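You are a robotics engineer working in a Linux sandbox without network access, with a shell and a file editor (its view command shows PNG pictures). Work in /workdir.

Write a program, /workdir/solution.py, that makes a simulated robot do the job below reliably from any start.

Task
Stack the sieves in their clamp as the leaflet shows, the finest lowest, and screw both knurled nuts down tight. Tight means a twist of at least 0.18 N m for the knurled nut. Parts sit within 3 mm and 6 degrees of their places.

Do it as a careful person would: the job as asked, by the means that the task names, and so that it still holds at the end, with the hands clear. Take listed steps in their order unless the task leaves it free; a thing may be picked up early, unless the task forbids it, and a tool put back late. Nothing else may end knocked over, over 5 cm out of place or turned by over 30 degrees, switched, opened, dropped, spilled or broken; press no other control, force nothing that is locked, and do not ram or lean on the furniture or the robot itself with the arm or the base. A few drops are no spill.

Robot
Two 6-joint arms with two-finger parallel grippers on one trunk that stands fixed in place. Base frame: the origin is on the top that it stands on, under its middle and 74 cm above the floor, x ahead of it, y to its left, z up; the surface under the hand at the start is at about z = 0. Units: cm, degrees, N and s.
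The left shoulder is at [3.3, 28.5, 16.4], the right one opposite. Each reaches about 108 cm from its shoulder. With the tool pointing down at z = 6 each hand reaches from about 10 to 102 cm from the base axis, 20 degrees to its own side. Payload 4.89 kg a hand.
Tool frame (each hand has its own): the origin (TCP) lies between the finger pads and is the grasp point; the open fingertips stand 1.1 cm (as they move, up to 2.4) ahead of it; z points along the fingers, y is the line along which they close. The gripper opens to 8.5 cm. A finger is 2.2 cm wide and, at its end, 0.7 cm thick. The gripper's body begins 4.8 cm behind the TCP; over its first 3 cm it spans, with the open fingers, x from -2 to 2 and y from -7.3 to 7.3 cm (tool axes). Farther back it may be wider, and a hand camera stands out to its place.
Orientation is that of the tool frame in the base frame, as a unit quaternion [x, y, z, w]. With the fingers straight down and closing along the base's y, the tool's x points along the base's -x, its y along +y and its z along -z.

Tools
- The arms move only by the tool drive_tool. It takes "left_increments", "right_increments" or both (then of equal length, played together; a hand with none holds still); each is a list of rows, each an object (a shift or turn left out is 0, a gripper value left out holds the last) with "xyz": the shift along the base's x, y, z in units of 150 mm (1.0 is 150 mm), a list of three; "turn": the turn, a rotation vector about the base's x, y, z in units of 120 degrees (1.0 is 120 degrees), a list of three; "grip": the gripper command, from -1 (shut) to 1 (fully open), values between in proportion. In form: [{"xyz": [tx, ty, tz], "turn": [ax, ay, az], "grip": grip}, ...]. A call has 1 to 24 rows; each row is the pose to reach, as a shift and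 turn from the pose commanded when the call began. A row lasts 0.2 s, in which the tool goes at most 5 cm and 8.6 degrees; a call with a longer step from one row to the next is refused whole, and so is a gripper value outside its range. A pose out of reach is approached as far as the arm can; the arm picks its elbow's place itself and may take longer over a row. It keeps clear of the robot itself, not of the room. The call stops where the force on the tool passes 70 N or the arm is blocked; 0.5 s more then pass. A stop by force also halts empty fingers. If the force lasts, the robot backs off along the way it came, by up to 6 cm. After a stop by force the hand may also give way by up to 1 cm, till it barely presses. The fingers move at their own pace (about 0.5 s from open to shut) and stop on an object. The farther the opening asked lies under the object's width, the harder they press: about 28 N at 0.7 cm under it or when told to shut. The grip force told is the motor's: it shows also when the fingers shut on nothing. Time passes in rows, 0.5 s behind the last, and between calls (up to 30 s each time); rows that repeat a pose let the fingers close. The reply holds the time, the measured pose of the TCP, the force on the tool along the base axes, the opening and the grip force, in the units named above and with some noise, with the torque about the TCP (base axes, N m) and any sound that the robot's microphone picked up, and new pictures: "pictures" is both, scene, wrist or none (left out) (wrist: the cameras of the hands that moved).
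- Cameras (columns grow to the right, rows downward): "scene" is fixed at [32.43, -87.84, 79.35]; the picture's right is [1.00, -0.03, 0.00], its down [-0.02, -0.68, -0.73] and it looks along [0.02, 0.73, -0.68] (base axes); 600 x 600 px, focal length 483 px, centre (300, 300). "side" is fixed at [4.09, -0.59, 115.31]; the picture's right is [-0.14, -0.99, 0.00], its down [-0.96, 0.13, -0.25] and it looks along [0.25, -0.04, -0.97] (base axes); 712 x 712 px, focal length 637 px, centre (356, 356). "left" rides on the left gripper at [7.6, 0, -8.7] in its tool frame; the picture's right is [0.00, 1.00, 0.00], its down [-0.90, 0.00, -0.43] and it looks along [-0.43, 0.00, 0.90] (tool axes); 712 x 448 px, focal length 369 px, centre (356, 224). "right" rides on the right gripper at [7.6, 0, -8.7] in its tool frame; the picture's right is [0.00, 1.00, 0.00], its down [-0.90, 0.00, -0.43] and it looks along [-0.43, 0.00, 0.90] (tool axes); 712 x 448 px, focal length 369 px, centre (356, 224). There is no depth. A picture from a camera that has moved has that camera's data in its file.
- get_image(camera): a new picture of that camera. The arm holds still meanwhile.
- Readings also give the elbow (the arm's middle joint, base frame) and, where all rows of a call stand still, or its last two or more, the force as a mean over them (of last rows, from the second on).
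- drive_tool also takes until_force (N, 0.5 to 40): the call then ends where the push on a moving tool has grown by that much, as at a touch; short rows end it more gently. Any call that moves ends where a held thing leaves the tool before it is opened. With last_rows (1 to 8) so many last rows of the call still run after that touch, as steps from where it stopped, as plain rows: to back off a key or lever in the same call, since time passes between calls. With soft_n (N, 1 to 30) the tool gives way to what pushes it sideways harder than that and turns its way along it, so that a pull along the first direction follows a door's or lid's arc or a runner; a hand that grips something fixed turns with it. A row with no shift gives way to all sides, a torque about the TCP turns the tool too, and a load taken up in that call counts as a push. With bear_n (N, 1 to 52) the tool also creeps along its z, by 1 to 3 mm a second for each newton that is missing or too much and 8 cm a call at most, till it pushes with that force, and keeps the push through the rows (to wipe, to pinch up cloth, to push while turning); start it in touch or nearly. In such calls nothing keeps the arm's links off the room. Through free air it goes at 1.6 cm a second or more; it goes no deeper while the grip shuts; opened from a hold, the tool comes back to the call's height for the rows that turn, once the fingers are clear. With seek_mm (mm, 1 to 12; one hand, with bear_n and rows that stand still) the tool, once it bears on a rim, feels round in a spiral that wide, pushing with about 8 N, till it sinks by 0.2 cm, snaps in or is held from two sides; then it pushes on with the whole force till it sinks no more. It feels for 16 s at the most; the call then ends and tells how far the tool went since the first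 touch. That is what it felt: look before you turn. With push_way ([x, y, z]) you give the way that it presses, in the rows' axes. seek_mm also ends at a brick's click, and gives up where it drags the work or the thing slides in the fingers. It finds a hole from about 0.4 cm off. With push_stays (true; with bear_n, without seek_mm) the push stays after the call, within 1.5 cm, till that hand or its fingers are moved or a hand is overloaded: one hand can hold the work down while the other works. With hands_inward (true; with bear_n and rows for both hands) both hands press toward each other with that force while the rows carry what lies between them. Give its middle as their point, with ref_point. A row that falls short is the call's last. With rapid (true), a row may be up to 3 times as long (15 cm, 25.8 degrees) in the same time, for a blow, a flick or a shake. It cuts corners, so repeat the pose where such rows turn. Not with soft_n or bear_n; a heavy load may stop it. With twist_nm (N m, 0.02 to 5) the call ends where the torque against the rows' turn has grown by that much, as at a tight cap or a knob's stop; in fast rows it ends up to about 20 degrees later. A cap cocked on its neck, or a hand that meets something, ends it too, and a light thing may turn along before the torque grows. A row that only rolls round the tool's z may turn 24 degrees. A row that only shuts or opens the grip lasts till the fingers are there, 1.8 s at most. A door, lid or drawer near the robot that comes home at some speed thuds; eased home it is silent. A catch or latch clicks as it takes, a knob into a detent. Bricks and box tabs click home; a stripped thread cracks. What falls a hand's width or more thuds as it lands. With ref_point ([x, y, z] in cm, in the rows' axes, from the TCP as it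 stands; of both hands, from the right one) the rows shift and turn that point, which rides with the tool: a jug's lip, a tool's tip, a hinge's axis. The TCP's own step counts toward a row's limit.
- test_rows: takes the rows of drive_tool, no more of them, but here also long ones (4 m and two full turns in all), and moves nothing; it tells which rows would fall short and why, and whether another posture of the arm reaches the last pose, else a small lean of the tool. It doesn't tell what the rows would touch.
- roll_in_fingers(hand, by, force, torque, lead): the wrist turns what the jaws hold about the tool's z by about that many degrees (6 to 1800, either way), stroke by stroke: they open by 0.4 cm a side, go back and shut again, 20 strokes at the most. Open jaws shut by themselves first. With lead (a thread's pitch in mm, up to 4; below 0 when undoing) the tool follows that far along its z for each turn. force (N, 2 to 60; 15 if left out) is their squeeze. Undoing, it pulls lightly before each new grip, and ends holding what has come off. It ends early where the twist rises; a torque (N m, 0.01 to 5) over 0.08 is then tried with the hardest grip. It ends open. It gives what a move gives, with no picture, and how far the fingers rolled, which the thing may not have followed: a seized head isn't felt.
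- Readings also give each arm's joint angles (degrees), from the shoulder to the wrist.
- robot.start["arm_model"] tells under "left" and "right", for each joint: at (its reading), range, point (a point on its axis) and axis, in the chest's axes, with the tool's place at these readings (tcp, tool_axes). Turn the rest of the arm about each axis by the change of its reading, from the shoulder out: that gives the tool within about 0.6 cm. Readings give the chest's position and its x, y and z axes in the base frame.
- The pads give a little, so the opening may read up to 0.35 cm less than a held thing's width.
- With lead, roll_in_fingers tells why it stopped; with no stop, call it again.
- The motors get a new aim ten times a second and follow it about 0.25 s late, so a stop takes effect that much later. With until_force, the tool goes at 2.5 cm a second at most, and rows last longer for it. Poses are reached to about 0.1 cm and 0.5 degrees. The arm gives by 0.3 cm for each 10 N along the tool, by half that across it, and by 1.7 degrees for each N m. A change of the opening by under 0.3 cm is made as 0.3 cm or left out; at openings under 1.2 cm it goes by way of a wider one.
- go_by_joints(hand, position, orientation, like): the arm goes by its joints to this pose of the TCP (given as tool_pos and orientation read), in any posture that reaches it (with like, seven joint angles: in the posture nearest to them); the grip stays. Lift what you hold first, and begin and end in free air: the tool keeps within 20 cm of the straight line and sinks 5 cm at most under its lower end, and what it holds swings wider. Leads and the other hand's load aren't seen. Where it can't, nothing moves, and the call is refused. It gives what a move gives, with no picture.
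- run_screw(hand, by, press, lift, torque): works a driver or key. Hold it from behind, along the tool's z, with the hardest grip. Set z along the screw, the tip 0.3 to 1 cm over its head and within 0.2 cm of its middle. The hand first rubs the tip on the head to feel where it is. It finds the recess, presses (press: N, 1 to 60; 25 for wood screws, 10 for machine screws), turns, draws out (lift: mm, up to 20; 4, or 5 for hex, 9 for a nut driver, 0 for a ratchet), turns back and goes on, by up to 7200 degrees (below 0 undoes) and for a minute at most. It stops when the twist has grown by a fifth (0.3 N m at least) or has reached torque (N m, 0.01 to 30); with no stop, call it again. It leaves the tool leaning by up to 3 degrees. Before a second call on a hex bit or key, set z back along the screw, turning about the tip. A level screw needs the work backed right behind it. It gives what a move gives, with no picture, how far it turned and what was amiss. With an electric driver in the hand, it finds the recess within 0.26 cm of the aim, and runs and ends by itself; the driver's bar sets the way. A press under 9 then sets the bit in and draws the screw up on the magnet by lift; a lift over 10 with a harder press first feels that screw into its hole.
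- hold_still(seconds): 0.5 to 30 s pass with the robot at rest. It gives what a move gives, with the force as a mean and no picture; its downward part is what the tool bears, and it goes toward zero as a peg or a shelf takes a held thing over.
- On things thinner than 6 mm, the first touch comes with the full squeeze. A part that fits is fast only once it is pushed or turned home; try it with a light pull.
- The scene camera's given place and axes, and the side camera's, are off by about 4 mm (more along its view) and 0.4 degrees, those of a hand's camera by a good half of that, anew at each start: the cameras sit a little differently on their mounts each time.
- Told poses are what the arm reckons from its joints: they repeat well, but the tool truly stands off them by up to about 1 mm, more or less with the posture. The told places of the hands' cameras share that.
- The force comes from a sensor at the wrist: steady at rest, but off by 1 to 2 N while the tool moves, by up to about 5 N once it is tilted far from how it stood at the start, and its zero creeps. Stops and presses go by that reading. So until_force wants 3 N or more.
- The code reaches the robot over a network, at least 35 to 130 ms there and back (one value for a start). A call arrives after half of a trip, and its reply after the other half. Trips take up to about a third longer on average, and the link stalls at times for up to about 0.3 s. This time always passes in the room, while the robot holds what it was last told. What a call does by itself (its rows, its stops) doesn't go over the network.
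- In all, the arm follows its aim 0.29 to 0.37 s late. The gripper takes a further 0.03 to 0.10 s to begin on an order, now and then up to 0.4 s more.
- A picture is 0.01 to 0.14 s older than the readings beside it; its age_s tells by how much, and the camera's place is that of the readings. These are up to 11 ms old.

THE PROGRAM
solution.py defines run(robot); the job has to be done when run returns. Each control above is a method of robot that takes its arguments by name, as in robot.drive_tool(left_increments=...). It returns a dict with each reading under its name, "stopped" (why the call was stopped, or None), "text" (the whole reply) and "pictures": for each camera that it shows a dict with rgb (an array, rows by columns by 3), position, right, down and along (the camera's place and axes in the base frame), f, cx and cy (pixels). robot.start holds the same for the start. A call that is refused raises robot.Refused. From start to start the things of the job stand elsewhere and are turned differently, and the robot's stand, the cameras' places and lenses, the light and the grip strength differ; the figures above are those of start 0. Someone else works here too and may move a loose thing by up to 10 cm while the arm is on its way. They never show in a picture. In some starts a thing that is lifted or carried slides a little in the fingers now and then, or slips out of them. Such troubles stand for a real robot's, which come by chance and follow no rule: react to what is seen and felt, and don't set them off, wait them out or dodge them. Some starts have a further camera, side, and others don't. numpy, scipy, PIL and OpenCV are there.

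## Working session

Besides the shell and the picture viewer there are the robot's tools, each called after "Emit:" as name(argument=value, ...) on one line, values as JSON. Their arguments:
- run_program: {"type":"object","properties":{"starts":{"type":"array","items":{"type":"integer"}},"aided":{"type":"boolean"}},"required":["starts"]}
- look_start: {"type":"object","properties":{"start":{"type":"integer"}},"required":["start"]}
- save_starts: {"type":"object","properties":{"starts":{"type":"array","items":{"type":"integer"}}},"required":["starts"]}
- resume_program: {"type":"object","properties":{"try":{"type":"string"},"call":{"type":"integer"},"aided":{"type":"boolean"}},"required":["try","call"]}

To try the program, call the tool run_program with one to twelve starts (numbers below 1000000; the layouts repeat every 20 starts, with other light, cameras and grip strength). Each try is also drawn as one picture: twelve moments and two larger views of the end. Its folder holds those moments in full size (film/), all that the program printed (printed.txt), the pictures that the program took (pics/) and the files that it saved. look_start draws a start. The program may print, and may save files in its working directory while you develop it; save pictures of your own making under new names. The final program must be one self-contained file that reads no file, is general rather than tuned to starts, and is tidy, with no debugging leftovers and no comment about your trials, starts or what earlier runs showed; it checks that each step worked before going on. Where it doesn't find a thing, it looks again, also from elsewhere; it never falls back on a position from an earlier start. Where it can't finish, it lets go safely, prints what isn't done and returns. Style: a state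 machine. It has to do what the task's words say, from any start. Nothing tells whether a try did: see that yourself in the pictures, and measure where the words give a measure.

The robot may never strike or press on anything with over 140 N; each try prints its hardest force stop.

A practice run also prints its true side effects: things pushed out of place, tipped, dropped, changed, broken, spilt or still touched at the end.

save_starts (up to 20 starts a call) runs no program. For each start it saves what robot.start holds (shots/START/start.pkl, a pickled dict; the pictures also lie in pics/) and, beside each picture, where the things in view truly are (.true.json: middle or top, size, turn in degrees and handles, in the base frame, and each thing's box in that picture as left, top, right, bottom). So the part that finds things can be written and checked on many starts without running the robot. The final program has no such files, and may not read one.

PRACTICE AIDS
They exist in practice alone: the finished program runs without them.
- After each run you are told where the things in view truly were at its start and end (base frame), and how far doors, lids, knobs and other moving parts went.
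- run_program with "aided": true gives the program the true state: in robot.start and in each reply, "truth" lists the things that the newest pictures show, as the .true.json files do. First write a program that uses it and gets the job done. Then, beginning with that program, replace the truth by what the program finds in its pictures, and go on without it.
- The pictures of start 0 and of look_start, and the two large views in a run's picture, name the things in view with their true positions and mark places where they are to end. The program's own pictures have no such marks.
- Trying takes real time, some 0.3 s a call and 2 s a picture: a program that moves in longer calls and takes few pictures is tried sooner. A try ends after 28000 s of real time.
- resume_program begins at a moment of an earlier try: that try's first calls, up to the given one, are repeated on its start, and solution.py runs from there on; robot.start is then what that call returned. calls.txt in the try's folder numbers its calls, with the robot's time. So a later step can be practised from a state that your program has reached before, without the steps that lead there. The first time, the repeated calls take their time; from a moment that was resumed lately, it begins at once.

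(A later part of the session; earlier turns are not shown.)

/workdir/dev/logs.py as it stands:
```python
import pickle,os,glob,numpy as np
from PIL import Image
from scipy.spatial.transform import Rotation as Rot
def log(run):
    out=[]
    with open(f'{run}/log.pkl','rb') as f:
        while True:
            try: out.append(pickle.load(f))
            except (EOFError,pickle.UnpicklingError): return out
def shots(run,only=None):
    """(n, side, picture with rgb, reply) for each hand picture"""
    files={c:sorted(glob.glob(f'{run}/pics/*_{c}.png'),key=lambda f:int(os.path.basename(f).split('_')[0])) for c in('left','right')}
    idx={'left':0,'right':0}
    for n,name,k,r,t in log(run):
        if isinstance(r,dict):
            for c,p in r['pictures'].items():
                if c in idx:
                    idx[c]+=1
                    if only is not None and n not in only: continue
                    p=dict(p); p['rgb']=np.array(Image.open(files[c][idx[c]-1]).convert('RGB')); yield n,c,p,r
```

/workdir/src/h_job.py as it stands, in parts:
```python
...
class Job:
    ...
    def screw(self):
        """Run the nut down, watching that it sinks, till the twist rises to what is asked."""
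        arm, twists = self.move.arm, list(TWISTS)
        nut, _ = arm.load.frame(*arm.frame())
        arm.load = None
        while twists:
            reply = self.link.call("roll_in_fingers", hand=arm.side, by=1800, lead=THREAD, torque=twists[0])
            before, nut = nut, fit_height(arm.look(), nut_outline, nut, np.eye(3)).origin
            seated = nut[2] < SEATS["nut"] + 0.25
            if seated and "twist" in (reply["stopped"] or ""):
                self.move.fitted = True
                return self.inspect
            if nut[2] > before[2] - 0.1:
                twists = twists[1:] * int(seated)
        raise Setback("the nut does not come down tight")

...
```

```bash
cd /workdir && cat src/f_scene.py src/g_plan.py
```

```text
# ---------------------------------------------------------------- what is known of the table

SEATS = {**{kind: FLOOR + PITCH * i for i, kind in enumerate(STACK)},  # heights of the undersides
         "bar": SHOULDER, "washer": SHOULDER + 1.4, "nut": SHOULDER + 2.4}
NUT_START = 23.6  # where a nut meets the thread
CLOSE = 32.0  # from nearer than this a label can be read


@dataclass(eq=False)
class Part:
    kind: str
    origin: np.ndarray  # the middle of its underside
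    angle: float = None  # the bearing of a sieve's label or of the bar's length
    merit: float = 0.0
    blank: list = field(default_factory=list)  # the sides from which a sieve showed no label
    set_aside: int = 0

    def prism(self):
        shape = SHAPES[self.kind]
        if self.kind == "bar":
            return prism(self.origin, shape.height, half=(BAR_HALF, shape.radius), angle=self.angle)
        return prism(self.origin, shape.height, shape.radius)

    def likely_angle(self):
        """The known angle; for a label not yet seen, the unseen side that is most towards the robot."""
        if self.angle is not None:
            return self.angle
        sides = 180 + np.array([0.0, 40, -40, 80, -80, 120, -120, 180])
        return next((a for a in sides if all(abs(wrap(a - seen)) > 60 for seen in self.blank)), sides[0])

    def covers(self, point):
        return prism_gap(np.array([[*at_height(point, 0.3), 0]]), [self.prism()]) < 0.6


@dataclass
class Hold:
    """How a part sits in the fingers: its origin and axes in the tool frame, its angle from its own x."""
    part: Part
    offset: np.ndarray
    axes: np.ndarray
    angle: float = None
    found: float = 0.0

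    @property
    def tilt(self):
        return np.degrees(np.arctan2(self.axes[2, 0], -self.axes[2, 2]))

    def frame(self, tcp, tool):
        return tcp + tool @ self.offset, tool @ self.axes

    def measure(self, view):
        """Fit the part again: it has stayed, slid down, turned between the pads, or shifted as well."""
        shape, (origin, axes) = SHAPES[self.part.kind], self.frame(view.tcp, view.tool)
        lever = (shape.pinch + shape.height) / 2 * UP
        outline, pivot = shifted(OUTLINES[self.part.kind], -lever), origin + axes @ lever
        fit = refine(view, outline, pivot, axes, (0.03, 0.03, 0, 0, 0, 0), (2, 1.5))
        rivals = [fit_height(view, outline, pivot, axes)]
        if self.part.kind not in ("lid", "washer", "nut"):
            rivals += [refine(view, outline, pivot, leaned(axes, 0, pitch), (0.03, 0.03, 0.03, 0, 2, 0)) for pitch in (-6, -3, 3, 6)]
        for rival in sorted(rivals, key=lambda rival: rival.found):
            changed = norm(rival.origin - pivot) > 0.15 or norm(rival.axes[:, 0] - axes[:, 0]) > np.radians(1.8)
            if changed and rival.found > fit.found + 0.05:
                fit = rival
        if fit.found < self.found - 0.25:
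            shifts = grid(1.2, 0.1) @ axes.T[[0, 2, 1]]
            starts = [best_shift(view, outline, pivot, leaned(axes, 0, pitch), shifts) for pitch in (0, -8, 8, -16, 16)]
            rival = max((refine(view, outline, *start, (0.2, 0.05, 0.5, 0, 3, 0)) for start in starts), key=lambda f: f.found)
            if rival.found > max(fit.found + 0.15, self.found - 0.15):
                fit = rival
        self.offset, self.axes = (fit.origin - fit.axes @ lever - view.tcp) @ view.tool, view.tool.T @ fit.axes

    def hand_pose(self, origin, heading):
        """The pose that has the part standing level at this place."""
        hand = pose(origin, heading, self.tilt)
        hand[:3] -= tool_axes(hand) @ self.offset
        return hand

    def balls(self):
        shape = SHAPES[self.part.kind]
        if self.part.kind == "bar":
            spots = np.linspace(-7.3, 7.3, 9)[:, None] * unit(0.0)
        else:
            spots = max(shape.radius - 1.3, 0) * unit(np.arange(0.0, 360, 45))
        size = min(shape.radius, 1.35)
        return np.column_stack([self.offset + (spots + size * UP) @ self.axes.T, np.full(len(spots), size)])

    def corners(self, view):
        """Points round the part, in the base frame."""
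        shape = SHAPES[self.part.kind]
        plan = (shape.radius + 0.15) * unit(np.arange(0.0, 360, 20))
        plan[:, 0] += np.sign(plan[:, 0]) * (BAR_HALF - 0.5) * (self.part.kind == "bar")
        return view.tcp + (self.offset + np.vstack([plan, plan + shape.height * UP]) @ self.axes.T) @ view.tool.T


def things_in(view, kinds, low, high):
    """The parts of these kinds that a view shows on a patch of the table."""
    plan, robot = Plan(view, low, high), arm_foot("left") + arm_foot("right") + CAMERA_STAND[:1]
    parts = [Part(kind, fit.origin, fit.angle if kind in ("bar", "clamp") else None, merit)
             for kind in kinds for fit, merit in sightings(view, plan, kind)
             if prism_gap(np.array([[*fit.origin, 0]]), robot) > 0.8]
    return sorted(parts, key=lambda part: -part.merit)


def without_rivals(parts):
    """Of parts that claim the same place, the likeliest."""
    kept = []
    for part in sorted(parts, key=lambda part: -part.merit):
        if not any(other.covers(part.origin) or part.covers(other.origin) for other in kept):
            kept.append(part)
    return kept


class Scene:
    def __init__(self):
        self.clamp = None
        self.leaflet = [prism((66, 0), 27, half=(14, 45))]
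        self.loose = []
        self.placed = []  # pairs of kind and place along the clamp
        self.mirages = []  # where a close look did not bear out a far one

    def to_do(self):
        return STEPS[len(self.placed):]

    def missing(self):
        """The kinds of which fewer are known than are needed."""
        known = [part.kind for part in self.loose]
        return [kind for kind in dict.fromkeys(self.to_do()) if known.count(kind) < self.to_do().count(kind)]

    def free_places(self, kind):
        places = (SPAN, -SPAN) if kind in ("washer", "nut") else (0.0,)
        return [x for x in places if (kind, x) not in self.placed]

    def seat(self, kind, x, z=None):
        return self.clamp.origin + self.clamp.axes @ [x, 0, SEATS[kind] if z is None else z]

    def front(self):
        """The bearing of the clamp's long side that faces the robot."""
        return 180 + wrap(self.clamp.angle - 90, 180)

    def stack_top(self):
        stacked = [kind for kind, _ in self.placed if kind in STACK]
        return SEATS[stacked[-1]] + SHAPES[stacked[-1]].height if stacked else 0.0

    def barred(self):
        return len(self.placed) > len(STACK)

    # obstacles

    def fixtures(self, arm):
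        return CAMERA_STAND + arm_foot(arm.other.side) + self.leaflet

    def posts(self):
        return [prism(self.seat("bar", x), top, radius) for x in (SPAN, -SPAN)
                for top, radius in ((SHOULDER, POST), (STUD_TOP, STUD))]

    def on_table(self, without=None):
        centre, angle = self.clamp.origin, self.clamp.angle
        prisms = [prism(centre, BASE_TOP, half=BASE_HALF, angle=angle), prism(centre, max(self.stack_top(), RING_TOP), RING)]
        prisms += [prism(centre, STUD_TOP + 0.7, 1.5, (SPAN, 0), angle, SHOULDER)] * self.barred()
        return prisms + self.posts() + [part.prism() for part in self.loose if part is not without]

    def for_travel(self, arm):
        """Loose parts may have been moved, so all the table counts as taken up to their height."""
        prisms = self.fixtures(arm) + [prism((30, -5), CUP.height, half=(40, 70))]
        if self.clamp is not None:
            prisms += [prism(self.clamp.origin, STUD_TOP + 0.7, 1.5 if self.barred() else POST, (SPAN, 0), self.clamp.angle),
                       prism(self.clamp.origin, self.stack_top(), CUP.radius)]
        return prisms

    # learning from views

    def believable(self, part):
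        on_leaflet = prism_gap(np.array([[*part.origin, 0]]), self.leaflet[:1]) < 0
        in_stack = self.placed and norm((part.origin - self.clamp.origin)[:2]) < RING
        mirage = part.merit < 0.65 and any(norm(part.origin - spot) < 1.5 for spot in self.mirages)
        return not (on_leaflet or in_stack or mirage)

    def take_stock(self, sighted):
        """Rebuild the list of loose parts from what several far views showed."""
        merged = []
        for part in sorted(filter(self.believable, sighted), key=lambda part: -part.merit):
            same = next((p for p in merged if p.kind == part.kind and norm(p.origin - part.origin) < 1.5), None)
            if same is None:
                merged.append(Part(part.kind, part.origin, part.angle, part.merit))
            else:
                same.merit += part.merit / 2
        clamp = max((p for p in merged if p.kind == "clamp"), key=lambda p: p.merit, default=None)
        if clamp is not None:
            self.clamp = Fit(clamp.origin, level_axes(wrap(clamp.angle + 90, 180) - 90))
        self.loose = []
        for part in without_rivals([p for p in merged if p.kind != "clamp"]):
            if part.kind in self.missing():
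                self.loose.append(part)

    def update(self, view, centre, reach):
        """Correct the loose parts round a place from a view; returns those that it shows."""
        low, high = np.maximum(centre[:2] - reach, BENCH[0]), np.minimum(centre[:2] + reach, BENCH[1])
        news = without_rivals(filter(self.believable, things_in(view, dict.fromkeys(self.to_do()), low, high)))
        pairs = [(norm(new.origin - old.origin), new, old) for new in news for old in self.loose if new.kind == old.kind]
        seen = []
        for gap, new, old in sorted(pairs, key=lambda pair: pair[0]):
            if old not in seen and new in news and (gap < 1.5 or (new.merit > 0.45 and gap < 16)):
                if gap > 1.0:
                    old.angle, old.blank = None, []
                old.origin, old.angle = new.origin, new.angle if new.kind == "bar" else old.angle
                seen.append(old)
                news.remove(new)
        for new in news:
            if new.merit > 0.5 and new.kind in self.missing():
                self.loose.append(new)
                seen.append(new)
        for part in seen:
            if part.kind in SIEVES and norm(view.eye - part.origin) < CLOSE:
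                label = label_bearing(view, part.origin, np.eye(3))
                part.angle = part.angle if label is None else label
                part.blank += [bearing(view.eye - part.origin)] * (label is None)
        return seen

    def refit_clamp(self, view, load=None):
        """Measure the clamp afresh; returns how far it stood from where it was thought to be."""
        tops = {x: shifted(tip_outline, (x, 0, STUD_TOP)) for x in (SPAN, -SPAN) if self.barred()}
        tops |= {x: shifted(OUTLINES[kind], (x, 0, SEATS[kind])) for kind, x in self.placed if x}

        def outline(eye):
            return np.vstack([clamp_outline(eye, self.stack_top(), self.barred()), *(top(eye) for top in tops.values())])

        mask = view.hiding(load.corners(view)) if load else None
        level = level_axes(self.clamp.angle)
        before = self.seat("bar", 0)
        for reach, step, turns in ((0.6, 0.15, (-1.5, 0, 1.5)), (11.0, 0.3, np.arange(-21.0, 22, 3))):
            origin, axes = best_shift(view, outline, at_height(before, 0), level, grid(reach, step), turns, mask)
            fit = refine(view, outline, origin, axes, (0.5, 0.5, 0, 0.2, 0.2, 3), (5, 3, 2, 1.5), mask)
            if fit.found > 0.55 and fit.in_view > 0.15:
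                self.clamp = fit
                return norm(self.seat("bar", 0) - before)
        raise Setback("the clamp does not show where it should")

    def rim(self, view, load):
        """The middle of the rim that the held part is to sit in."""
        below = self.placed[-1][0] if self.placed else None
        outline = ring_outline if below is None else pan_rim_outline if below == "pan" else sieve_rim_outline
        guess = self.seat("pan", 0, SEATS.get(below, 0.0))
        fit = fit_place(view, outline, guess, 0.4, 0.05, (2, 1.5), view.hiding(load.corners(view)))
        return fit.origin if fit.found > 0.5 and fit.in_view > 0.15 else guess

    def stud_tip(self, view, x, load):
        fit = fit_place(view, tip_outline, self.seat("bar", x, STUD_TOP), 0.3, 0.03, (1.5, 1, 1), view.hiding(load.corners(view)))
        return fit.origin if fit.found > 0.35 and fit.in_view > 0.6 else None

    def part_at_seat(self, view, kind, x):
        """A part in its place, or else caught somewhere above it; None where the view shows neither."""
        outline, seat, axes = OUTLINES[kind], self.seat(kind, x), level_axes(self.clamp.angle)
        fit = refine(view, outline, *best_shift(view, outline, seat, axes, grid(0.45, 0.075)), (0.3, 0.3, 0.3, 3, 3, 1))
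        if fit.found > 0.5 and self.is_home(fit, kind, x):
            return fit
        perch = SPIGOT if kind in STACK else STUD_TOP - SEATS[kind]
        leans = [(0, 0), (0, 6), (0, -6)] + [(10, 0), (-10, 0), (0, 12), (0, -12)] * (kind != "bar")
        fits = [refine(view, outline, *best_shift(view, outline, seat + share * perch * UP, leaned(axes, *lean), grid(1.8, 0.15)),
                       (0.3, 0.3, 0.5, 4, 4, 2)) for share in (0.3, 0.7, 1.0) for lean in leans]
        return max((f for f in fits if f.found > 0.6 and f.origin[2] > seat[2] - 0.45), key=lambda f: f.found, default=None)

    def is_home(self, fit, kind, x):
        miss = fit.origin - self.seat(kind, x)
        return norm(miss[:2]) < 0.35 and abs(miss[2]) < 0.45 and fit.lean < 5


# ---------------------------------------------------------------- choosing a move

HOVER = 5.0  # over the grasp
ENTRY = 26.6  # a part's underside as it passes over the studs
GRASP_MARGIN = 0.35
TILTS = (0, 15, -15, 25, -25, 35, -35, 45, -45)
COMPASS = np.arange(0.0, 360, 5)


def parked(arm):
    return pose((46, -55 * MIRROR[arm.side], 37), 0)


@dataclass
class Move:
    """One arm takes a part, to a place in the clamp or, without one, to a better spot on the table."""
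    arm: Arm
    part: Part
    pick: np.ndarray
    place: float = None
    heading: float = None
    cost: float = 0.0
    taken: bool = False  # the part is off the table and not yet known to be in its place
    fitted: bool = False  # the hand has felt it go home


def pick_poses(part, headings, tilt):
    shape, lean = SHAPES[part.kind], np.sin(np.radians(tilt))
    tips = part.origin + 0.9 * lean * unit(headings) + (shape.pinch + 0.85 * abs(lean)) * UP
    poses = np.column_stack([tips, headings, np.full(len(headings), float(tilt))])
    poses[:, :3] -= tip_lead(shape.width) * tool_axes(poses)[..., 2]
    return poses


def hold_from(part, pick):
    tool, angle = tool_axes(pick), part.angle
    return Hold(part, (part.origin - pick[:3]) @ tool, tool.T @ level_axes(pick[3]), None if angle is None else angle - pick[3])


class Planner:
    def __init__(self, scene, arms):
        self.scene, self.arms = scene, arms
        self.ruled_out = []  # pairs of arm and pose that proved out of its reach

    def room(self, arm, poses, tool, prisms, margin=GRASP_MARGIN):
        room = clearance(arm.side, poses, tool, prisms, arm.other.body(parked(arm.other)), margin)
        for p in (p for who, p in self.ruled_out if who is arm):
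            room[(norm(poses[:, :3] - p[:3]) < 1.5) & (abs(wrap(poses[:, 3] - p[3])) < 18) & (abs(poses[:, 4] - p[4]) < 5)] = -1
        return room

    def table_cost(self, arm, part, poses):
        """The cost of going down to each pose on the table and up again; infinite where there is no room."""
        scene, hand = self.scene, hand_balls(SHAPES[part.kind].opening)
        prisms = scene.fixtures(arm) + scene.on_table(part)
        room = np.minimum(self.room(arm, poses, hand, prisms), self.room(arm, raised(poses, 2.5), hand, prisms))
        above = self.room(arm, raised(poses, HOVER), hand, scene.for_travel(arm), 0.3)
        return np.where(np.minimum(room, above) > 0, 1.5 - np.minimum(room, 1.5), np.inf) + self.roll_cost(arm, poses)

    def clamp_cost(self, arm, hold, x, headings):
        """The cost of setting a held part in its place with each heading."""
        scene, kind = self.scene, hold.part.kind
        poses = np.array([hold.hand_pose(scene.seat(kind, x), heading) for heading in headings])
        prisms = scene.fixtures(arm) + (scene.posts() if kind in STACK else [])
        room = np.minimum.reduce([self.room(arm, raised(poses, dz), hand_balls(SHAPES[kind].opening), prisms)
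                                  for dz in np.linspace(0, ENTRY - SEATS[kind], 3)])
        cost = np.where(room > 0, 2 * (1.3 - np.minimum(room, 1.3)), np.inf)
        return cost + self.roll_cost(arm, poses) * (8 if kind == "nut" else 1)

    @staticmethod
    def roll_cost(arm, poses):
        return np.nan_to_num(arm_chain(arm.side, poses)[0][:, 5] / 180) ** 2

    def pick_cost(self, arm, part, poses):
        here = arm.pose()
        cost = self.table_cost(arm, part, poses) + norm(poses[:, :2] - parked(arm)[:2]) / 40
        cost += abs(wrap(poses[:, 3] - here[3])) / (60 if norm(here[:2] - part.origin[:2]) < 4 else 400)
        if part.kind in SIEVES:
            askew = abs(wrap(poses[:, 3] + 180 - part.likely_angle()))
            cost += np.clip(askew - 50, 0, 30) / (4 if part.angle is None else 40)
        return cost

    def place_headings(self, kind):
        return self.scene.clamp.angle + (np.array([0.0, 180]) if kind == "bar" else COMPASS)

    def direct(self, arm, part, x):
        """The best way for an arm to take a part straight to a place in the clamp."""
        headings = self.place_headings(part.kind)
        if part.kind in SIEVES:
            grips = headings + part.likely_angle() - self.scene.front()
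        else:
            grips = headings - headings[0] + (part.angle or 0.0)
        picks = pick_poses(part, grips, 0)
        cost = self.pick_cost(arm, part, picks)[:, None] + self.clamp_cost(arm, hold_from(part, picks[0]), x, headings)
        if part.kind in SIEVES:
            cost[~np.eye(len(cost), dtype=bool)] = np.inf
        i, j = np.unravel_index(cost.argmin(), cost.shape)
        return Move(arm, part, picks[i], x, headings[j], cost[i, j] + norm(self.scene.seat("bar", x)[:2] - parked(arm)[:2]) / 40)

    def awkward(self, arm, part, tilt):
        """The best way for an arm to pick a part up at all."""
        picks = pick_poses(part, part.angle + np.array([0.0, 180]) if part.kind == "bar" else COMPASS, tilt)
        cost = self.table_cost(arm, part, picks) + abs(tilt) / 25 + norm(picks[:, :2] - parked(arm)[:2]) / 40
        here = arm.pose()
        if norm(here[:2] - part.origin[:2]) < 4:
            cost += (abs(wrap(picks[:, 3] - here[3])) + abs(tilt - here[4])) / 40
        return Move(arm, part, picks[cost.argmin()], cost=cost.min())

    def next_move(self):
        """The best move for the next step; None where no such part is known within reach."""
        kind = self.scene.to_do()[0]
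        pairs = list(itertools.product(self.arms, [part for part in self.scene.loose if part.kind == kind]))
        moves = [self.direct(arm, part, x) for arm, part in pairs for x in self.scene.free_places(kind)]
        if not any(np.isfinite(move.cost) for move in moves):
            moves = [self.awkward(arm, part, tilt) for arm, part in pairs for tilt in TILTS]
        return min((move for move in moves if np.isfinite(move.cost)), key=lambda move: move.cost, default=None)

    def spot(self, arm):
        """A pose that sets the held part down in the open, turned as it is wanted in the clamp."""
        scene, hold = self.scene, arm.load
        part = hold.part
        spots = np.array([(x, y, 0.0) for x in np.arange(26, 49, 2) for y in np.arange(-48, 49, 2)])
        size = BAR_HALF if part.kind == "bar" else SHAPES[part.kind].radius
        balls = np.pad(spots + UP / 2, ((0, 0), (0, 1)), constant_values=size)[:, None]
        free = np.minimum(prism_gap(balls, scene.on_table(part) + scene.leaflet), prism_gap(balls, scene.posts()) + size - 9)
        home = (38, -22 * MIRROR[arm.side] * (part.set_aside % 2 == 0))
        order = np.argsort(norm(spots[:, :2] - home) / 8 - np.minimum(free, 3.5))
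        headings = arm.pose()[3] + COMPASS
        wanted = scene.clamp.angle if part.kind == "bar" else scene.front()
        for origin in spots[order][free[order] > 0.8][:12]:
            poses = np.array([hold.hand_pose(origin, heading) for heading in headings])
            cost = self.table_cost(arm, part, poses)
            if hold.angle is None:
                cost += abs(wrap(headings - headings[0])) / 60
            else:
                cost += abs(wrap(headings + hold.angle - wanted, 180 if part.kind == "bar" else 360)) / 60
            if np.isfinite(cost.min()):
                return poses[cost.argmin()]
        raise Setback("no free spot is left on the table")
```

```bash
cd /workdir && cat dev/harness.py dev/env.py dev/edit.py; ls dev runs | head -150; nproc; free -g
```

```text
# ================= development harness (not part of the final program)
import pickle as _pickle, time as _time, traceback as _tb
np.set_printoptions(precision=2,suppress=True,linewidth=200)
_R=[None]
class _Recorder:
    def __init__(s, robot, limit):
        s._r=robot; s._t0=_time.time(); s._limit=limit; s._hard=0; s._t=0
        s.Refused=robot.Refused; s.start=robot.start; s._n=0
        s._f=open('log.pkl','wb'); s._dump('start',{},robot.start); s._g=open('trace.txt','w'); s._s=open('states.pkl','wb')
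    def _dump(s,name,k,r):
        if isinstance(r,dict):
            r=dict(r); r['pictures']={c:{a:b for a,b in p.items() if a!='rgb'} for c,p in (r.get('pictures') or {}).items()}
        _pickle.dump((s._n,name,k,r,_time.time()-s._t0),s._f); s._f.flush()
    def note(s,*a):
        print(f'[{s._n} {s._t:.0f}s]',*a,file=s._g,flush=True)
    def __getattr__(s,name):
        f=getattr(s._r,name)
        def call(**k):
            if _time.time()-s._t0>s._limit or s._hard>5: raise SystemExit('guard')
            s._n+=1
            try: r=f(**k)
            except s._r.Refused as e:
                s._dump(name,k,'REFUSED '+str(e)); s.note('REFUSED',e); raise
            s._dump(name,k,r); s._t=r.get('time_s',s._t)
            if 'until_force' in k: s._stop=r.get('stopped')
            if r.get('stopped') and 'as much as was asked' not in r['stopped']: s.note('   stop:',r['stopped'][:90])
            if name=='test_rows' and 'short' in r['text']: s.note('   test:',r['text'][:150])
            if r.get('stopped') and 'limit' in r['stopped']: s._hard+=1
            return r
        return call
def _plain(o):
    if isinstance(o,Arm): return dict(side=o.side,load=_plain(o.load),camera=_plain(o.camera))
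    if isinstance(o,(list,tuple)): return [_plain(x) for x in o]
    if isinstance(o,(Part,Hold,Move,Fit,Scene,Camera)): return {k:_plain(v) for k,v in vars(o).items()}
    return o
def _trace(name):
    f=getattr(Job,name)
    def g(self):
        R=_R[0]; m=self.move
        R.note(name.upper(),(self.scene.to_do() or ['-'])[0], '' if m is None or name not in('grasp',) else f'{m.arm.side} pick {m.pick} place {m.place} {m.heading} part {m.part.origin} {m.part.angle}')
        _pickle.dump((R._n,name,_plain(self.scene),_plain(m),{k:_plain(a) for k,a in self.arms.items()}),R._s); R._s.flush()
        try: return f(self)
        except Setback as e: R.note('SETBACK',e); raise
    setattr(Job,name,g)
if _QUICK:
    def _noscrew(self):
        self.move.arm.let_go(); self.move.taken=False; self.scene.placed.append(('nut',self.move.place)); self.move.arm.rise(CLEAR); return self.approach
    Job.screw=_noscrew
for _n in _STATES:
    if hasattr(Job,_n): _trace(_n)
def _spy(cls,name,show):
    f=getattr(cls,name,None)
    if f is None: return
    def g(self,*a,**k):
        r=f(self,*a,**k)
        try: _R[0].note('   '+name,show(self,r,*a))
        except Exception as e: _R[0].note('   '+name,'spy failed',e)
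        return r
    setattr(cls,name,g)
def _f(f): return None if f is None else f'{f.origin} a{f.angle:.1f} lean{f.lean:.1f} v{f.in_view:.2f} f{f.found:.2f}'
_spy(Scene,'refit_clamp',lambda s,r,*a:f'{r:.2f} {_f(s.clamp)}')
_spy(Scene,'stud_tip',lambda s,r,v,x,*a:f'{x} {None if r is None else r-s.seat("bar",x,STUD_TOP)}')
_spy(Scene,'rim',lambda s,r,*a:f'{(r-s.seat("pan",0,r[2]))[:2]}')
_spy(Scene,'part_at_seat',lambda s,r,v,k,x:None if r is None else f'{k} {r.origin-s.seat(k,x)} lean{r.lean:.1f} f{r.found:.2f}')
_spy(Scene,'take_stock',lambda s,r,*a:f'missing {s.missing()} '+' '.join(f'{p.kind}:{p.merit:.2f}' for p in s.loose))
_spy(Hold,'measure',lambda s,r,v:f'{s.offset} tilt {s.tilt:.1f} a {s.angle}')
_spy(Job,'underside',lambda s,r,*a:f'{s.move.part.kind} {r-SEATS[s.move.part.kind]:.2f} at {s.move.arm.pose()} stop {bool(_R[0]._stop)}')
_fh=fit_height
def fit_height(v,o,g,a):
    r=_fh(v,o,g,a)
    if o is nut_outline: _R[0].note('   nut z %.2f f%.2f'%(r.origin[2],r.found))
    return r
_fc=fitted_camera
def fitted_camera(*a):
    r=_fc(*a); _R[0].note('   camera',r.place,'%.2f'%r.matched); return r
_run=run
def run(robot):
    rec=_R[0]=_Recorder(robot,_LIMIT)
    try: _run(rec)
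    except SystemExit as e: print('EXIT',e)
    except Exception: print(_tb.format_exc()[-900:])
    import resource; print('%d MB'%(resource.getrusage(resource.RUSAGE_SELF).ru_maxrss/1024),end=' ')
    print('real %d s, sim %d s, %d calls'%(_time.time()-rec._t0,rec._t,rec._n))
import sys,os,glob,time; sys.path[:0]=['/workdir','/workdir/dev']
from logs import *; from mont import mont; from truth import truth,start
for _f in sorted(glob.glob('/workdir/src/*.py')): exec(compile(open(_f).read(),_f,'exec'))
np.set_printoptions(precision=2,suppress=True,linewidth=170)
def mkview(c,p,r,mount=None):
    return View(p,mount or NOMINAL,np.array(r[c+'_tool_pos']),Rotation.from_quat(r[c+'_orientation']).as_matrix(),r[c+'_grip_width'])
def key(n):
    if n=='sieve clamp': return 'clamp'
    for k in SHAPES:
        if k in n.split(): return k
def draw(view,items,box=None,zoom=3):
    im=view.rgb.astype(np.uint8); x0,y0,x1,y1=box or (0,0,712,448); x0=max(0,int(x0));y0=max(0,int(y0))
    im=cv2.resize(im[y0:int(y1),x0:int(x1)],None,fx=zoom,fy=zoom,interpolation=cv2.INTER_CUBIC)
    for shape,f in items:
        o=shape((view.eye-f.origin)@f.axes); _,px,n=projected(view,o,f.origin,f.axes)
        for q,k in zip(px,o[:,6]): cv2.circle(im,tuple(np.round((q+0.5-[x0,y0])*zoom-0.5).astype(int).tolist()),1,[(255,0,0),(0,255,255),(255,0,255),(0,255,0)][int(k)],-1)
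    return im
DATA=sorted(glob.glob('/workdir/runs/00[78]_*'))
def dataset():
    """per run: list of (n,side,view,truth things)"""
    for run in DATA:
        S=list(shots(run)); M={}
        for c in('left','right'):
            n,cc,p,r=[x for x in S if x[1]==c and x[3][c+'_tool_pos'][0]<40 and x[0]>0][0]; M[c]=fitted_camera(p,mkview(c,p,r).table_colour())
        yield run,[(n,c,mkview(c,p,r,M[c]),r['truth']) for n,c,p,r in S if n>0]
def origin_of(t): return at_height(t['centre'],t['foot_top_z'][0])


def states(run):
    out=[]
    with open(f'{run}/states.pkl','rb') as f:
        while True:
            try: out.append(pickle.load(f))
            except (EOFError,pickle.UnpicklingError): return out
def _part(d): return Part(**{k:v for k,v in d.items() if k in Part.__dataclass_fields__})
def restore(run,n,name=None):
    """the job as it stood at the last state that began at or before call n"""
    S=[s for s in states(run) if s[0]<=n and name in (None,s[1])][-1]; L={x[0]:x[3] for x in log(run)}
    class R: start=[L[i] for i in range(S[0]+1) if isinstance(L[i],dict) and 'time_s' in L[i]][-1]
    job=Job(R); sc=job.scene
    for k,v in S[2].items(): setattr(sc,k,v)
    sc.clamp=Fit(**sc.clamp) if sc.clamp else None; sc.loose=[_part(d) for d in sc.loose]; sc.placed=[tuple(p) for p in sc.placed]
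    for side,d in S[4].items():
        a=job.arms[side]; a.camera=Camera(**d['camera'])
        if d['load']: a.load=Hold(**{**d['load'],'part':_part(d['load']['part'])})
    if S[3]:
        m=dict(S[3]); m['arm']=job.arms[m['arm']['side']]; m['part']=m['arm'].load.part if m['arm'].load else next((p for p in sc.loose if norm(p.origin-m['part']['origin'])<1e-6),_part(m['part'])); job.move=Move(**m)
    return job
def view_at(run,n,job=None):
    (k,c,p,r),=list(shots(run,[n]))[:1]
    job=job or restore(run,n)
    return mkview(c,p,r,job.arms[c].camera)
def true_scene(s):
    T=truth(s); sc=Scene(); cl=[t for t in T if t['name']=='sieve clamp'][0]
    sc.clamp=Fit(at_height(cl['centre'],0),level_axes(float(cl['yaw'])))
    sc.loose=[Part(key(t['name']),at_height(t['centre'],0),float(t['yaw']) if key(t['name'])=='bar' else t['yaw']-90. if key(t['name']) in SIEVES else None,1.0) for t in T if key(t['name']) not in (None,'clamp')]
    lf=[t for t in T if t['name']=='leaflet'][0]; a=lf['yaw']+90.; foot=at_height(lf['centre'],0)-unit(a)*LEAFLET_DEPTH/2
    steps=(0,1.2,2.4,4,6,9,12,15.3)
    sc.leaflet=[prism(foot+unit(a)*(p+LEAFLET_DEPTH)/2,0.8+1.73*q,0,((LEAFLET_DEPTH-p)/2,LEAFLET_HALF+0.7),a) for p,q in zip(steps,steps[1:])]
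    return sc
def sub(path, old, new):
    s=open(path).read(); assert s.count(old)==1,(path,old[:60],s.count(old)); open(path,'w').write(s.replace(old,new))
def between(path, a, b, new):
    s=open(path).read(); i=s.index(a); j=s.index(b,i) if b else len(s); open(path,'w').write(s[:i]+new+s[j:])
A,B,C,D,E,F,G,H=[f'/workdir/src/{n}.py' for n in 'a_head b_kin c_see d_find e_arm f_scene g_plan h_job'.split()]
dev:
base.py
e1.py
e2.py
e3.py
e4.py
e5.py
e6.py
edit.py
env.py
fake.py
geo.py
harness.py
logs.py
mont.py
names.py
t_bar.py
t_cam.py
t_clamp.py
t_col.py
t_dim.py
t_dim2.py
t_events.py
t_far.py
t_far2.py
t_far3.py
t_find.py
t_fing.py
t_fit.py
t_hold.py
t_hold2.py
t_hold3.py
t_kin.py
t_lab.py
t_meas.py
t_pan.py
t_pitch.py
t_plan.py
t_probe.py
t_rim.py
t_rim2.py
t_scr.py
t_self.py
t_self2.py
t_slide.py
t_stud.py
t_stud2.py
t_stud3.py
t_stud4.py
t_surv.py
t_tip.py
t_x.py
x1.py

runs:
003_start14
004_start0
005_start0
006_start12
007_start1
007_start2
007_start3
007_start8
008_start24
008_start25
008_start26
008_start27
008_start30
008_start31
008_start35
008_start57
009_start0
009_start2
009_start3
009_start4
010_start0
010_start2
011_start40
011_start41
011_start42
011_start45
011_start46
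011_start47
011_start48
011_start49
011_start50
011_start51
011_start52
011_start53
012_start42
013_start0
013_start2
013_start3
013_start5
013_start8
013_start9
014_start40
014_start41
014_start48
014_start49
014_start51
014_start53
015_start41
016_start41
017_start14
018_start42
018_start43
018_start44
018_start45
018_start46
018_start47
018_start50
018_start52
018_start55
018_start56
018_start58
018_start59
2
               total        used        free      shared  buff/cache   available
Mem:               3           0           3           0           0           3
Swap:              0           0           0
```

```bash
cd /workdir && grep -n "FIT_ON_STUD nut" -A45 runs/018_start55/trace.txt | cut -c1-170 | head -120; cd dev && python - <<'E'
from env import *
for x in log('/workdir/runs/018_start55'):
    if x[1]=='roll_in_fingers' and isinstance(x[3],dict): print(x[0],x[3]['stopped'],'|',x[3]['text'][:330].replace('\n',' / '))
for x in log('/workdir/runs/018_start56'):
    if x[1]=='roll_in_fingers' and isinstance(x[3],dict): print(x[0],x[3]['stopped'],'|',x[3]['text'][:330].replace('\n',' / '), [k for k in x[3] if not k.startswith(('left','right'))])
E
```

```text
196:[300 547s] FIT_ON_STUD nut 
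197-[302 549s]    measure [0.03 0.03 2.71] tilt -0.1 a None
198-[302 549s]    stud_tip 7.0 [-0.13 -0.12  0.  ]
199-[305 555s]    measure [0.06 0.03 2.71] tilt -0.1 a None
200-[305 555s]    underside nut 0.77 at [25.72 -6.61 26.28 39.62 -0.18] stop True
201-[305 555s] SCREW nut 
202-[307 621s]    nut z 23.03 f0.38
203-[309 685s]    nut z 22.76 f0.95
204-[310 720s]    stop: the twist at the wrist rose to the torque asked for
205-[311 721s]    nut z 22.73 f0.97
206-[311 721s] INSPECT nut 
207-[312 722s]    part_at_seat nut [-0.13 -0.12 -0.11] lean0.2 f0.94
208-[313 724s] APPROACH nut 
209-[315 727s] GRASP nut right pick [ 41.93 -10.15   2.72  25.     0.  ] place -7.0 49.88788346863457 part [ 41.93 -10.15   0.  ] None
210-[320 736s] CARRY nut 
211-[322 739s]    measure [ 0.   -0.    2.75] tilt 0.3 a None
212-[322 739s]    refit_clamp 0.46 [28.98  0.25 -0.  ] a-115.5 lean0.1 v0.62 f0.78
213:[322 739s] FIT_ON_STUD nut 
214-[324 741s]    measure [-0.   -0.01  2.75] tilt 0.3 a None
215-[324 741s]    stud_tip -7.0 None
216-[327 747s]    measure [ 0.01 -0.    2.75] tilt 0.3 a None
217-[327 747s]    underside nut 1.04 at [32.05  6.56 26.59 50.05  0.41] stop True
218-[330 753s]    measure [ 0.02 -0.    2.75] tilt 0.3 a None
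219-[330 753s]    underside nut 1.05 at [31.9   6.52 26.6  49.54  0.21] stop True
220-[333 758s]    measure [ 0.02 -0.    2.75] tilt 0.3 a None
221-[333 758s]    underside nut 1.05 at [32.05  6.4  26.59 50.06  0.56] stop True
222-[336 764s]    measure [0.02 0.   2.75] tilt 0.3 a None
223-[336 764s]    underside nut 1.04 at [32.01  6.7  26.59 50.06  0.35] stop True
224-[339 770s]    measure [ 0.02 -0.    2.75] tilt 0.3 a None
225-[339 770s]    underside nut 1.03 at [32.13  6.49 26.58 49.65  0.31] stop True
226-[342 776s]    measure [0.02 0.   2.75] tilt 0.3 a None
227-[342 776s]    underside nut 1.05 at [31.93  6.46 26.6  50.05  0.15] stop True
228-[345 782s]    measure [0.02 0.01 2.75] tilt 0.3 a None
229-[345 782s]    underside nut 1.04 at [31.86  6.63 26.59 49.65  0.46] stop True
230-[348 787s]    measure [0.02 0.01 2.75] tilt 0.3 a None
231-[348 787s]    underside nut 1.03 at [32.17  6.43 26.58 50.16  0.46] stop True
232-[351 793s]    measure [0.02 0.   2.75] tilt 0.3 a None
233-[351 793s]    underside nut 1.03 at [32.13  6.64 26.58 49.8   0.2 ] stop True
234-[354 799s]    measure [0.03 0.01 2.75] tilt 0.3 a None
235-[354 799s]    underside nut 1.04 at [31.84  6.58 26.59 49.8   0.47] stop True
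236-[357 805s]    measure [0.03 0.01 2.75] tilt 0.3 a None
237-[357 805s]    underside nut 1.04 at [32.04  6.39 26.59 49.8   0.3 ] stop True
238-[360 810s]    measure [0.02 0.01 2.75] tilt 0.3 a None
239-[360 810s]    underside nut 1.01 at [32.02  6.75 26.56 50.31  0.2 ] stop True
240-[363 816s]    measure [0.03 0.01 2.75] tilt 0.3 a None
241-[363 816s]    underside nut 1.03 at [32.23  6.57 26.58 49.8   0.47] stop True
242-[366 822s]    measure [0.02 0.01 2.75] tilt 0.3 a None
243-[366 822s]    underside nut 1.02 at [31.82  6.43 26.57 49.8   0.2 ] stop True
244-[369 828s]    measure [0.02 0.01 2.75] tilt 0.3 a None
245-[369 828s]    underside nut 1.03 at [31.86  6.66 26.58 49.8   0.15] stop True
246-[372 834s]    measure [0.03 0.01 2.75] tilt 0.3 a None
247-[372 834s]    underside nut 1.04 at [31.94  6.34 26.59 50.31  0.52] stop True
248-[375 840s]    measure [0.02 0.01 2.75] tilt 0.3 a None
249-[375 840s]    underside nut 1.01 at [31.91  6.72 26.56 49.8   0.21] stop True
250-[378 846s]    measure [0.03 0.01 2.75] tilt 0.3 a None
251-[378 846s]    underside nut 1.02 at [32.19  6.35 26.57 49.8   0.26] stop True
252-[381 851s]    measure [0.03 0.01 2.75] tilt 0.3 a None
253-[381 851s]    underside nut 1.04 at [32.13  6.73 26.58 50.06  0.56] stop True
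254-[384 857s]    measure [0.03 0.01 2.75] tilt 0.3 a None
255-[384 857s]    underside nut 1.03 at [32.2   6.46 26.57 49.54  0.1 ] stop True
256-[387 863s]    measure [0.03 0.01 2.75] tilt 0.3 a None
257-[387 863s]    underside nut 1.04 at [32.26  6.64 26.59 50.16  0.37] stop True
258-[390 869s]    measure [0.03 0.01 2.75] tilt 0.3 a None
--
314:[490 1040s] FIT_ON_STUD nut 
315-[492 1042s]    measure [-0.02 -0.    2.93] tilt 0.0 a None
316-[492 1042s]    stud_tip -7.0 [-0.02  0.05  0.  ]
317-[495 1048s]    measure [-0.03 -0.01  2.93] tilt 0.0 a None
318-[495 1048s]    underside nut 0.84 at [ 31.83   6.04  26.57 -35.64   0.11] stop True
319-[495 1048s] SCREW nut 
320-[496 1069s]    stop: the grip shut on nothing
321-[497 1070s]    nut z 22.85 f0.24
322-[498 1073s]    stop: the jaws are shut, and hold nothing
323-[499 1074s]    nut z 22.84 f0.19
324-[500 1076s]    stop: the jaws are shut, and hold nothing
325-[501 1077s]    nut z 22.85 f0.24
326-[502 1080s]    stop: the jaws are shut, and hold nothing
327-[503 1081s]    nut z 22.86 f0.29
328-[503 1081s] SETBACK the nut does not come down tight
329-[503 1081s] RECOVER nut 
330-[504 1082s] REVISIT nut 
331-[507 1086s] INSPECT nut 
332-[508 1087s]    part_at_seat None
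333-[509 1088s] APPROACH nut 
334-[509 1088s] SURVEY nut 
335-[519 1101s]    take_stock missing ['nut'] 
336-[521 1104s]    take_stock missing ['nut'] 
337-[523 1107s]    take_stock missing ['nut'] 
338-[525 1110s]    take_stock missing ['nut'] 
339-[527 1113s]    take_stock missing ['nut'] 
340-[529 1116s]    take_stock missing ['nut'] 
341-[531 1119s]    take_stock missing ['nut'] 
342-[531 1119s] APPROACH nut 
343-[531 1119s] SURVEY nut 
344-[541 1132s]    take_stock missing ['nut'] 
345-[543 1134s]    take_stock missing ['nut'] 
346-[545 1137s]    take_stock missing ['nut'] 
347-[547 1140s]    take_stock missing ['nut'] 
348-[549 1144s]    take_stock missing ['nut'] 
349-[551 1147s]    take_stock missing ['nut'] 
350-[553 1150s]    take_stock missing ['nut'] 
351-[553 1150s] APPROACH nut 
352-[553 1150s] SURVEY nut 
353-[563 1162s]    take_stock missing ['nut'] 
354-[565 1164s]    take_stock missing ['nut'] 
355-[567 1168s]    take_stock missing ['nut'] 
356-[569 1170s]    take_stock missing ['nut'] 
357-[571 1174s]    take_stock missing ['nut'] 
358-[573 1177s]    take_stock missing ['nut'] 
359-[575 1180s]    take_stock missing ['nut'] 
306 None | time_s: 619.8 / left_tool_pos: [45.97, 54.95, 36.98] / left_orientation: [-0.003, 1.0, -0.001, 0.002] / left_wrist_force: [-0.4, 0.8, -0.1] / left_mean force: [-0.21, 0.86, -0.25] / left_moment: [-0.11, -0.07, -0.01] / left_grip_width: 8.51 / left_grip_force: 0.0 / left_joint angles: [-36.7, -12.6, 0.0, 97.8, 85.2, 89.8, -36.4] / left_elbow: [-1.
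308 None | time_s: 684.1 / left_tool_pos: [45.97, 54.95, 36.98] / left_orientation: [-0.003, 1.0, -0.001, 0.002] / left_wrist_force: [-0.5, 0.7, -0.2] / left_mean force: [-0.29, 0.76, -0.07] / left_moment: [-0.08, -0.07, 0.0] / left_grip_width: 8.51 / left_grip_force: 0.0 / left_joint angles: [-36.7, -12.6, 0.0, 97.8, 85.2, 89.8, -36.4] / left_elbow: [-1.0,
310 the twist at the wrist rose to the torque asked for | time_s: 719.5 / left_tool_pos: [45.97, 54.95, 36.98] / left_orientation: [-0.003, 1.0, -0.001, 0.002] / left_wrist_force: [-0.2, 1.5, -0.1] / left_mean force: [-0.17, 1.13, -0.2] / left_moment: [-0.21, -0.03, 0.0] / left_grip_width: 8.51 / left_grip_force: 0.1 / left_joint angles: [-36.7, -12.6, 0.0, 97.8, 85.2, 89.8, -36.4] / left_elbow: [-1.0, 
391 the grip shut on nothing | time_s: 890.2 / left_tool_pos: [45.97, 54.95, 36.98] / left_orientation: [-0.003, 1.0, -0.001, 0.002] / left_wrist_force: [0.3, 1.1, -0.2] / left_mean force: [0.12, 1.1, -0.31] / left_moment: [-0.15, 0.02, -0.01] / left_grip_width: 8.51 / left_grip_force: 0.1 / left_joint angles: [-36.7, -12.6, 0.0, 97.8, 85.2, 89.8, -36.4] / left_elbow: [-1.0, 3
393 the jaws are shut, and hold nothing | time_s: 893.8 / left_tool_pos: [45.97, 54.95, 36.98] / left_orientation: [-0.003, 1.0, -0.001, 0.002] / left_wrist_force: [0.1, 1.2, -0.3] / left_mean force: [0.14, 1.15, -0.35] / left_moment: [-0.17, 0.01, 0.0] / left_grip_width: 8.51 / left_grip_force: 0.1 / left_joint angles: [-36.7, -12.6, 0.0, 97.8, 85.2, 89.8, -36.4] / left_elbow: [-1.0, 35
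395 the jaws are shut, and hold nothing | time_s: 897.3 / left_tool_pos: [45.97, 54.95, 36.98] / left_orientation: [-0.003, 1.0, -0.001, 0.002] / left_wrist_force: [0.0, 1.1, -0.3] / left_mean force: [0.18, 1.11, -0.36] / left_moment: [-0.14, -0.02, -0.01] / left_grip_width: 8.51 / left_grip_force: 0.1 / left_joint angles: [-36.7, -12.6, 0.0, 97.8, 85.2, 89.8, -36.4] / left_elbow: [-1.0,
397 the jaws are shut, and hold nothing | time_s: 900.9 / left_tool_pos: [45.97, 54.95, 36.98] / left_orientation: [-0.003, 1.0, -0.001, 0.002] / left_wrist_force: [0.3, 0.9, -0.5] / left_mean force: [0.18, 1.13, -0.37] / left_moment: [-0.13, 0.02, -0.01] / left_grip_width: 8.51 / left_grip_force: 0.0 / left_joint angles: [-36.7, -12.6, 0.0, 97.8, 85.2, 89.8, -36.4] / left_elbow: [-1.0, 
399 the jaws are shut, and hold nothing | time_s: 904.5 / left_tool_pos: [45.97, 54.95, 36.98] / left_orientation: [-0.003, 1.0, -0.001, 0.002] / left_wrist_force: [0.1, 1.2, -0.2] / left_mean force: [0.17, 1.14, -0.31] / left_moment: [-0.17, -0.01, 0.0] / left_grip_width: 8.51 / left_grip_force: 0.1 / left_joint angles: [-36.7, -12.6, 0.0, 97.8, 85.2, 89.8, -36.4] / left_elbow: [-1.0, 3
496 the grip shut on nothing | time_s: 1069.0 / left_tool_pos: [31.82, 6.08, 26.27] / left_orientation: [0.05, 0.999, 0.001, -0.003] / left_wrist_force: [0.7, 2.0, -0.4] / left_mean force: [0.4, 1.95, -0.25] / left_moment: [-0.25, 0.09, 0.0] / left_grip_width: 0.0 / left_grip_force: 31.0 / left_joint angles: [36.6, -8.3, 0.0, 109.9, 101.4, 89.9, 30.8] / left_elbow: [0.7, 45.11
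498 the jaws are shut, and hold nothing | time_s: 1072.6 / left_tool_pos: [31.82, 6.08, 26.27] / left_orientation: [0.05, 0.999, 0.001, -0.003] / left_wrist_force: [0.1, 2.0, -0.3] / left_mean force: [0.37, 1.95, -0.28] / left_moment: [-0.26, 0.01, 0.0] / left_grip_width: 0.0 / left_grip_force: 31.2 / left_joint angles: [36.6, -8.3, 0.0, 109.9, 101.4, 89.9, 30.8] / left_elbow: [0.7, 45.1
500 the jaws are shut, and hold nothing | time_s: 1076.1 / left_tool_pos: [31.82, 6.08, 26.27] / left_orientation: [0.05, 0.999, 0.001, -0.003] / left_wrist_force: [0.3, 1.8, -0.2] / left_mean force: [0.36, 1.93, -0.26] / left_moment: [-0.23, 0.03, -0.02] / left_grip_width: 0.0 / left_grip_force: 31.4 / left_joint angles: [36.6, -8.3, 0.0, 109.9, 101.4, 89.9, 30.8] / left_elbow: [0.7, 45
502 the jaws are shut, and hold nothing | time_s: 1079.7 / left_tool_pos: [31.82, 6.08, 26.27] / left_orientation: [0.05, 0.999, 0.001, -0.003] / left_wrist_force: [0.4, 1.9, 0.0] / left_mean force: [0.42, 1.9, -0.29] / left_moment: [-0.24, 0.05, -0.01] / left_grip_width: 0.0 / left_grip_force: 30.9 / left_joint angles: [36.6, -8.3, 0.0, 109.9, 101.4, 89.9, 30.8] / left_elbow: [0.7, 45.1
326 None | time_s: 645.0 / left_tool_pos: [45.97, 54.96, 36.96] / left_orientation: [-0.001, 1.0, 0.0, -0.002] / left_wrist_force: [-0.3, -0.6, -0.4] / left_mean force: [-0.79, -0.74, -0.36] / left_moment: [0.07, -0.06, -0.02] / left_grip_width: 8.53 / left_grip_force: 0.0 / left_joint angles: [-36.5, -12.4, 0.0, 97.6, 85.0, 90.1, -36.4] / left_elbow: [-1.0 ['stopped', 'text', 'time_s', 'chest position', 'chest axes', 'fingers rolled', 'strokes', 'truth', 'pictures']
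328 None | time_s: 708.7 / left_tool_pos: [45.97, 54.96, 36.96] / left_orientation: [-0.001, 1.0, 0.0, -0.002] / left_wrist_force: [-0.8, -0.9, -0.1] / left_mean force: [-0.83, -0.78, -0.26] / left_moment: [0.13, -0.12, -0.01] / left_grip_width: 8.53 / left_grip_force: 0.0 / left_joint angles: [-36.5, -12.4, 0.0, 97.6, 85.0, 90.1, -36.4] / left_elbow: [-1.0 ['stopped', 'text', 'time_s', 'chest position', 'chest axes', 'fingers rolled', 'strokes', 'truth', 'pictures']
330 the twist at the wrist rose to the torque asked for | time_s: 743.1 / left_tool_pos: [45.97, 54.96, 36.96] / left_orientation: [-0.001, 1.0, 0.0, -0.002] / left_wrist_force: [-1.0, -0.8, -0.2] / left_mean force: [-0.8, -0.82, -0.4] / left_moment: [0.09, -0.13, -0.01] / left_grip_width: 8.53 / left_grip_force: 0.1 / left_joint angles: [-36.5, -12.4, 0.0, 97.6, 85.0, 90.1, -36.4] / left_elbow: [-1.0,  ['stopped', 'text', 'time_s', 'chest position', 'chest axes', 'fingers rolled', 'strokes', 'truth', 'pictures']
348 None | time_s: 833.6 / left_tool_pos: [45.97, 54.96, 36.96] / left_orientation: [-0.001, 1.0, 0.0, -0.002] / left_wrist_force: [-0.6, -0.7, -0.3] / left_mean force: [-0.86, -0.87, -0.34] / left_moment: [0.08, -0.08, -0.02] / left_grip_width: 8.53 / left_grip_force: 0.1 / left_joint angles: [-36.5, -12.4, 0.0, 97.6, 85.0, 90.1, -36.4] / left_elbow: [-1.0 ['stopped', 'text', 'time_s', 'chest position', 'chest axes', 'fingers rolled', 'strokes', 'truth', 'pictures']
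350 None | time_s: 898.6 / left_tool_pos: [45.98, 54.96, 36.96] / left_orientation: [-0.001, 1.0, 0.0, -0.002] / left_wrist_force: [-0.9, -0.6, -0.3] / left_mean force: [-0.92, -0.74, -0.36] / left_moment: [0.06, -0.1, 0.0] / left_grip_width: 8.53 / left_grip_force: 0.1 / left_joint angles: [-36.5, -12.4, 0.0, 97.6, 85.0, 90.1, -36.4] / left_elbow: [-1.0, 3 ['stopped', 'text', 'time_s', 'chest position', 'chest axes', 'fingers rolled', 'strokes', 'truth', 'pictures']
352 the twist at the wrist rose to the torque asked for | time_s: 943.1 / left_tool_pos: [45.97, 54.96, 36.96] / left_orientation: [-0.001, 1.0, 0.0, -0.002] / left_wrist_force: [-0.8, -0.5, -0.4] / left_mean force: [-0.9, -0.53, -0.32] / left_moment: [0.06, -0.07, -0.02] / left_grip_width: 8.53 / left_grip_force: 0.2 / left_joint angles: [-36.5, -12.4, 0.0, 97.6, 85.0, 90.1, -36.4] / left_elbow: [-1.0, ['stopped', 'text', 'time_s', 'chest position', 'chest axes', 'fingers rolled', 'strokes', 'truth', 'pictures']
```

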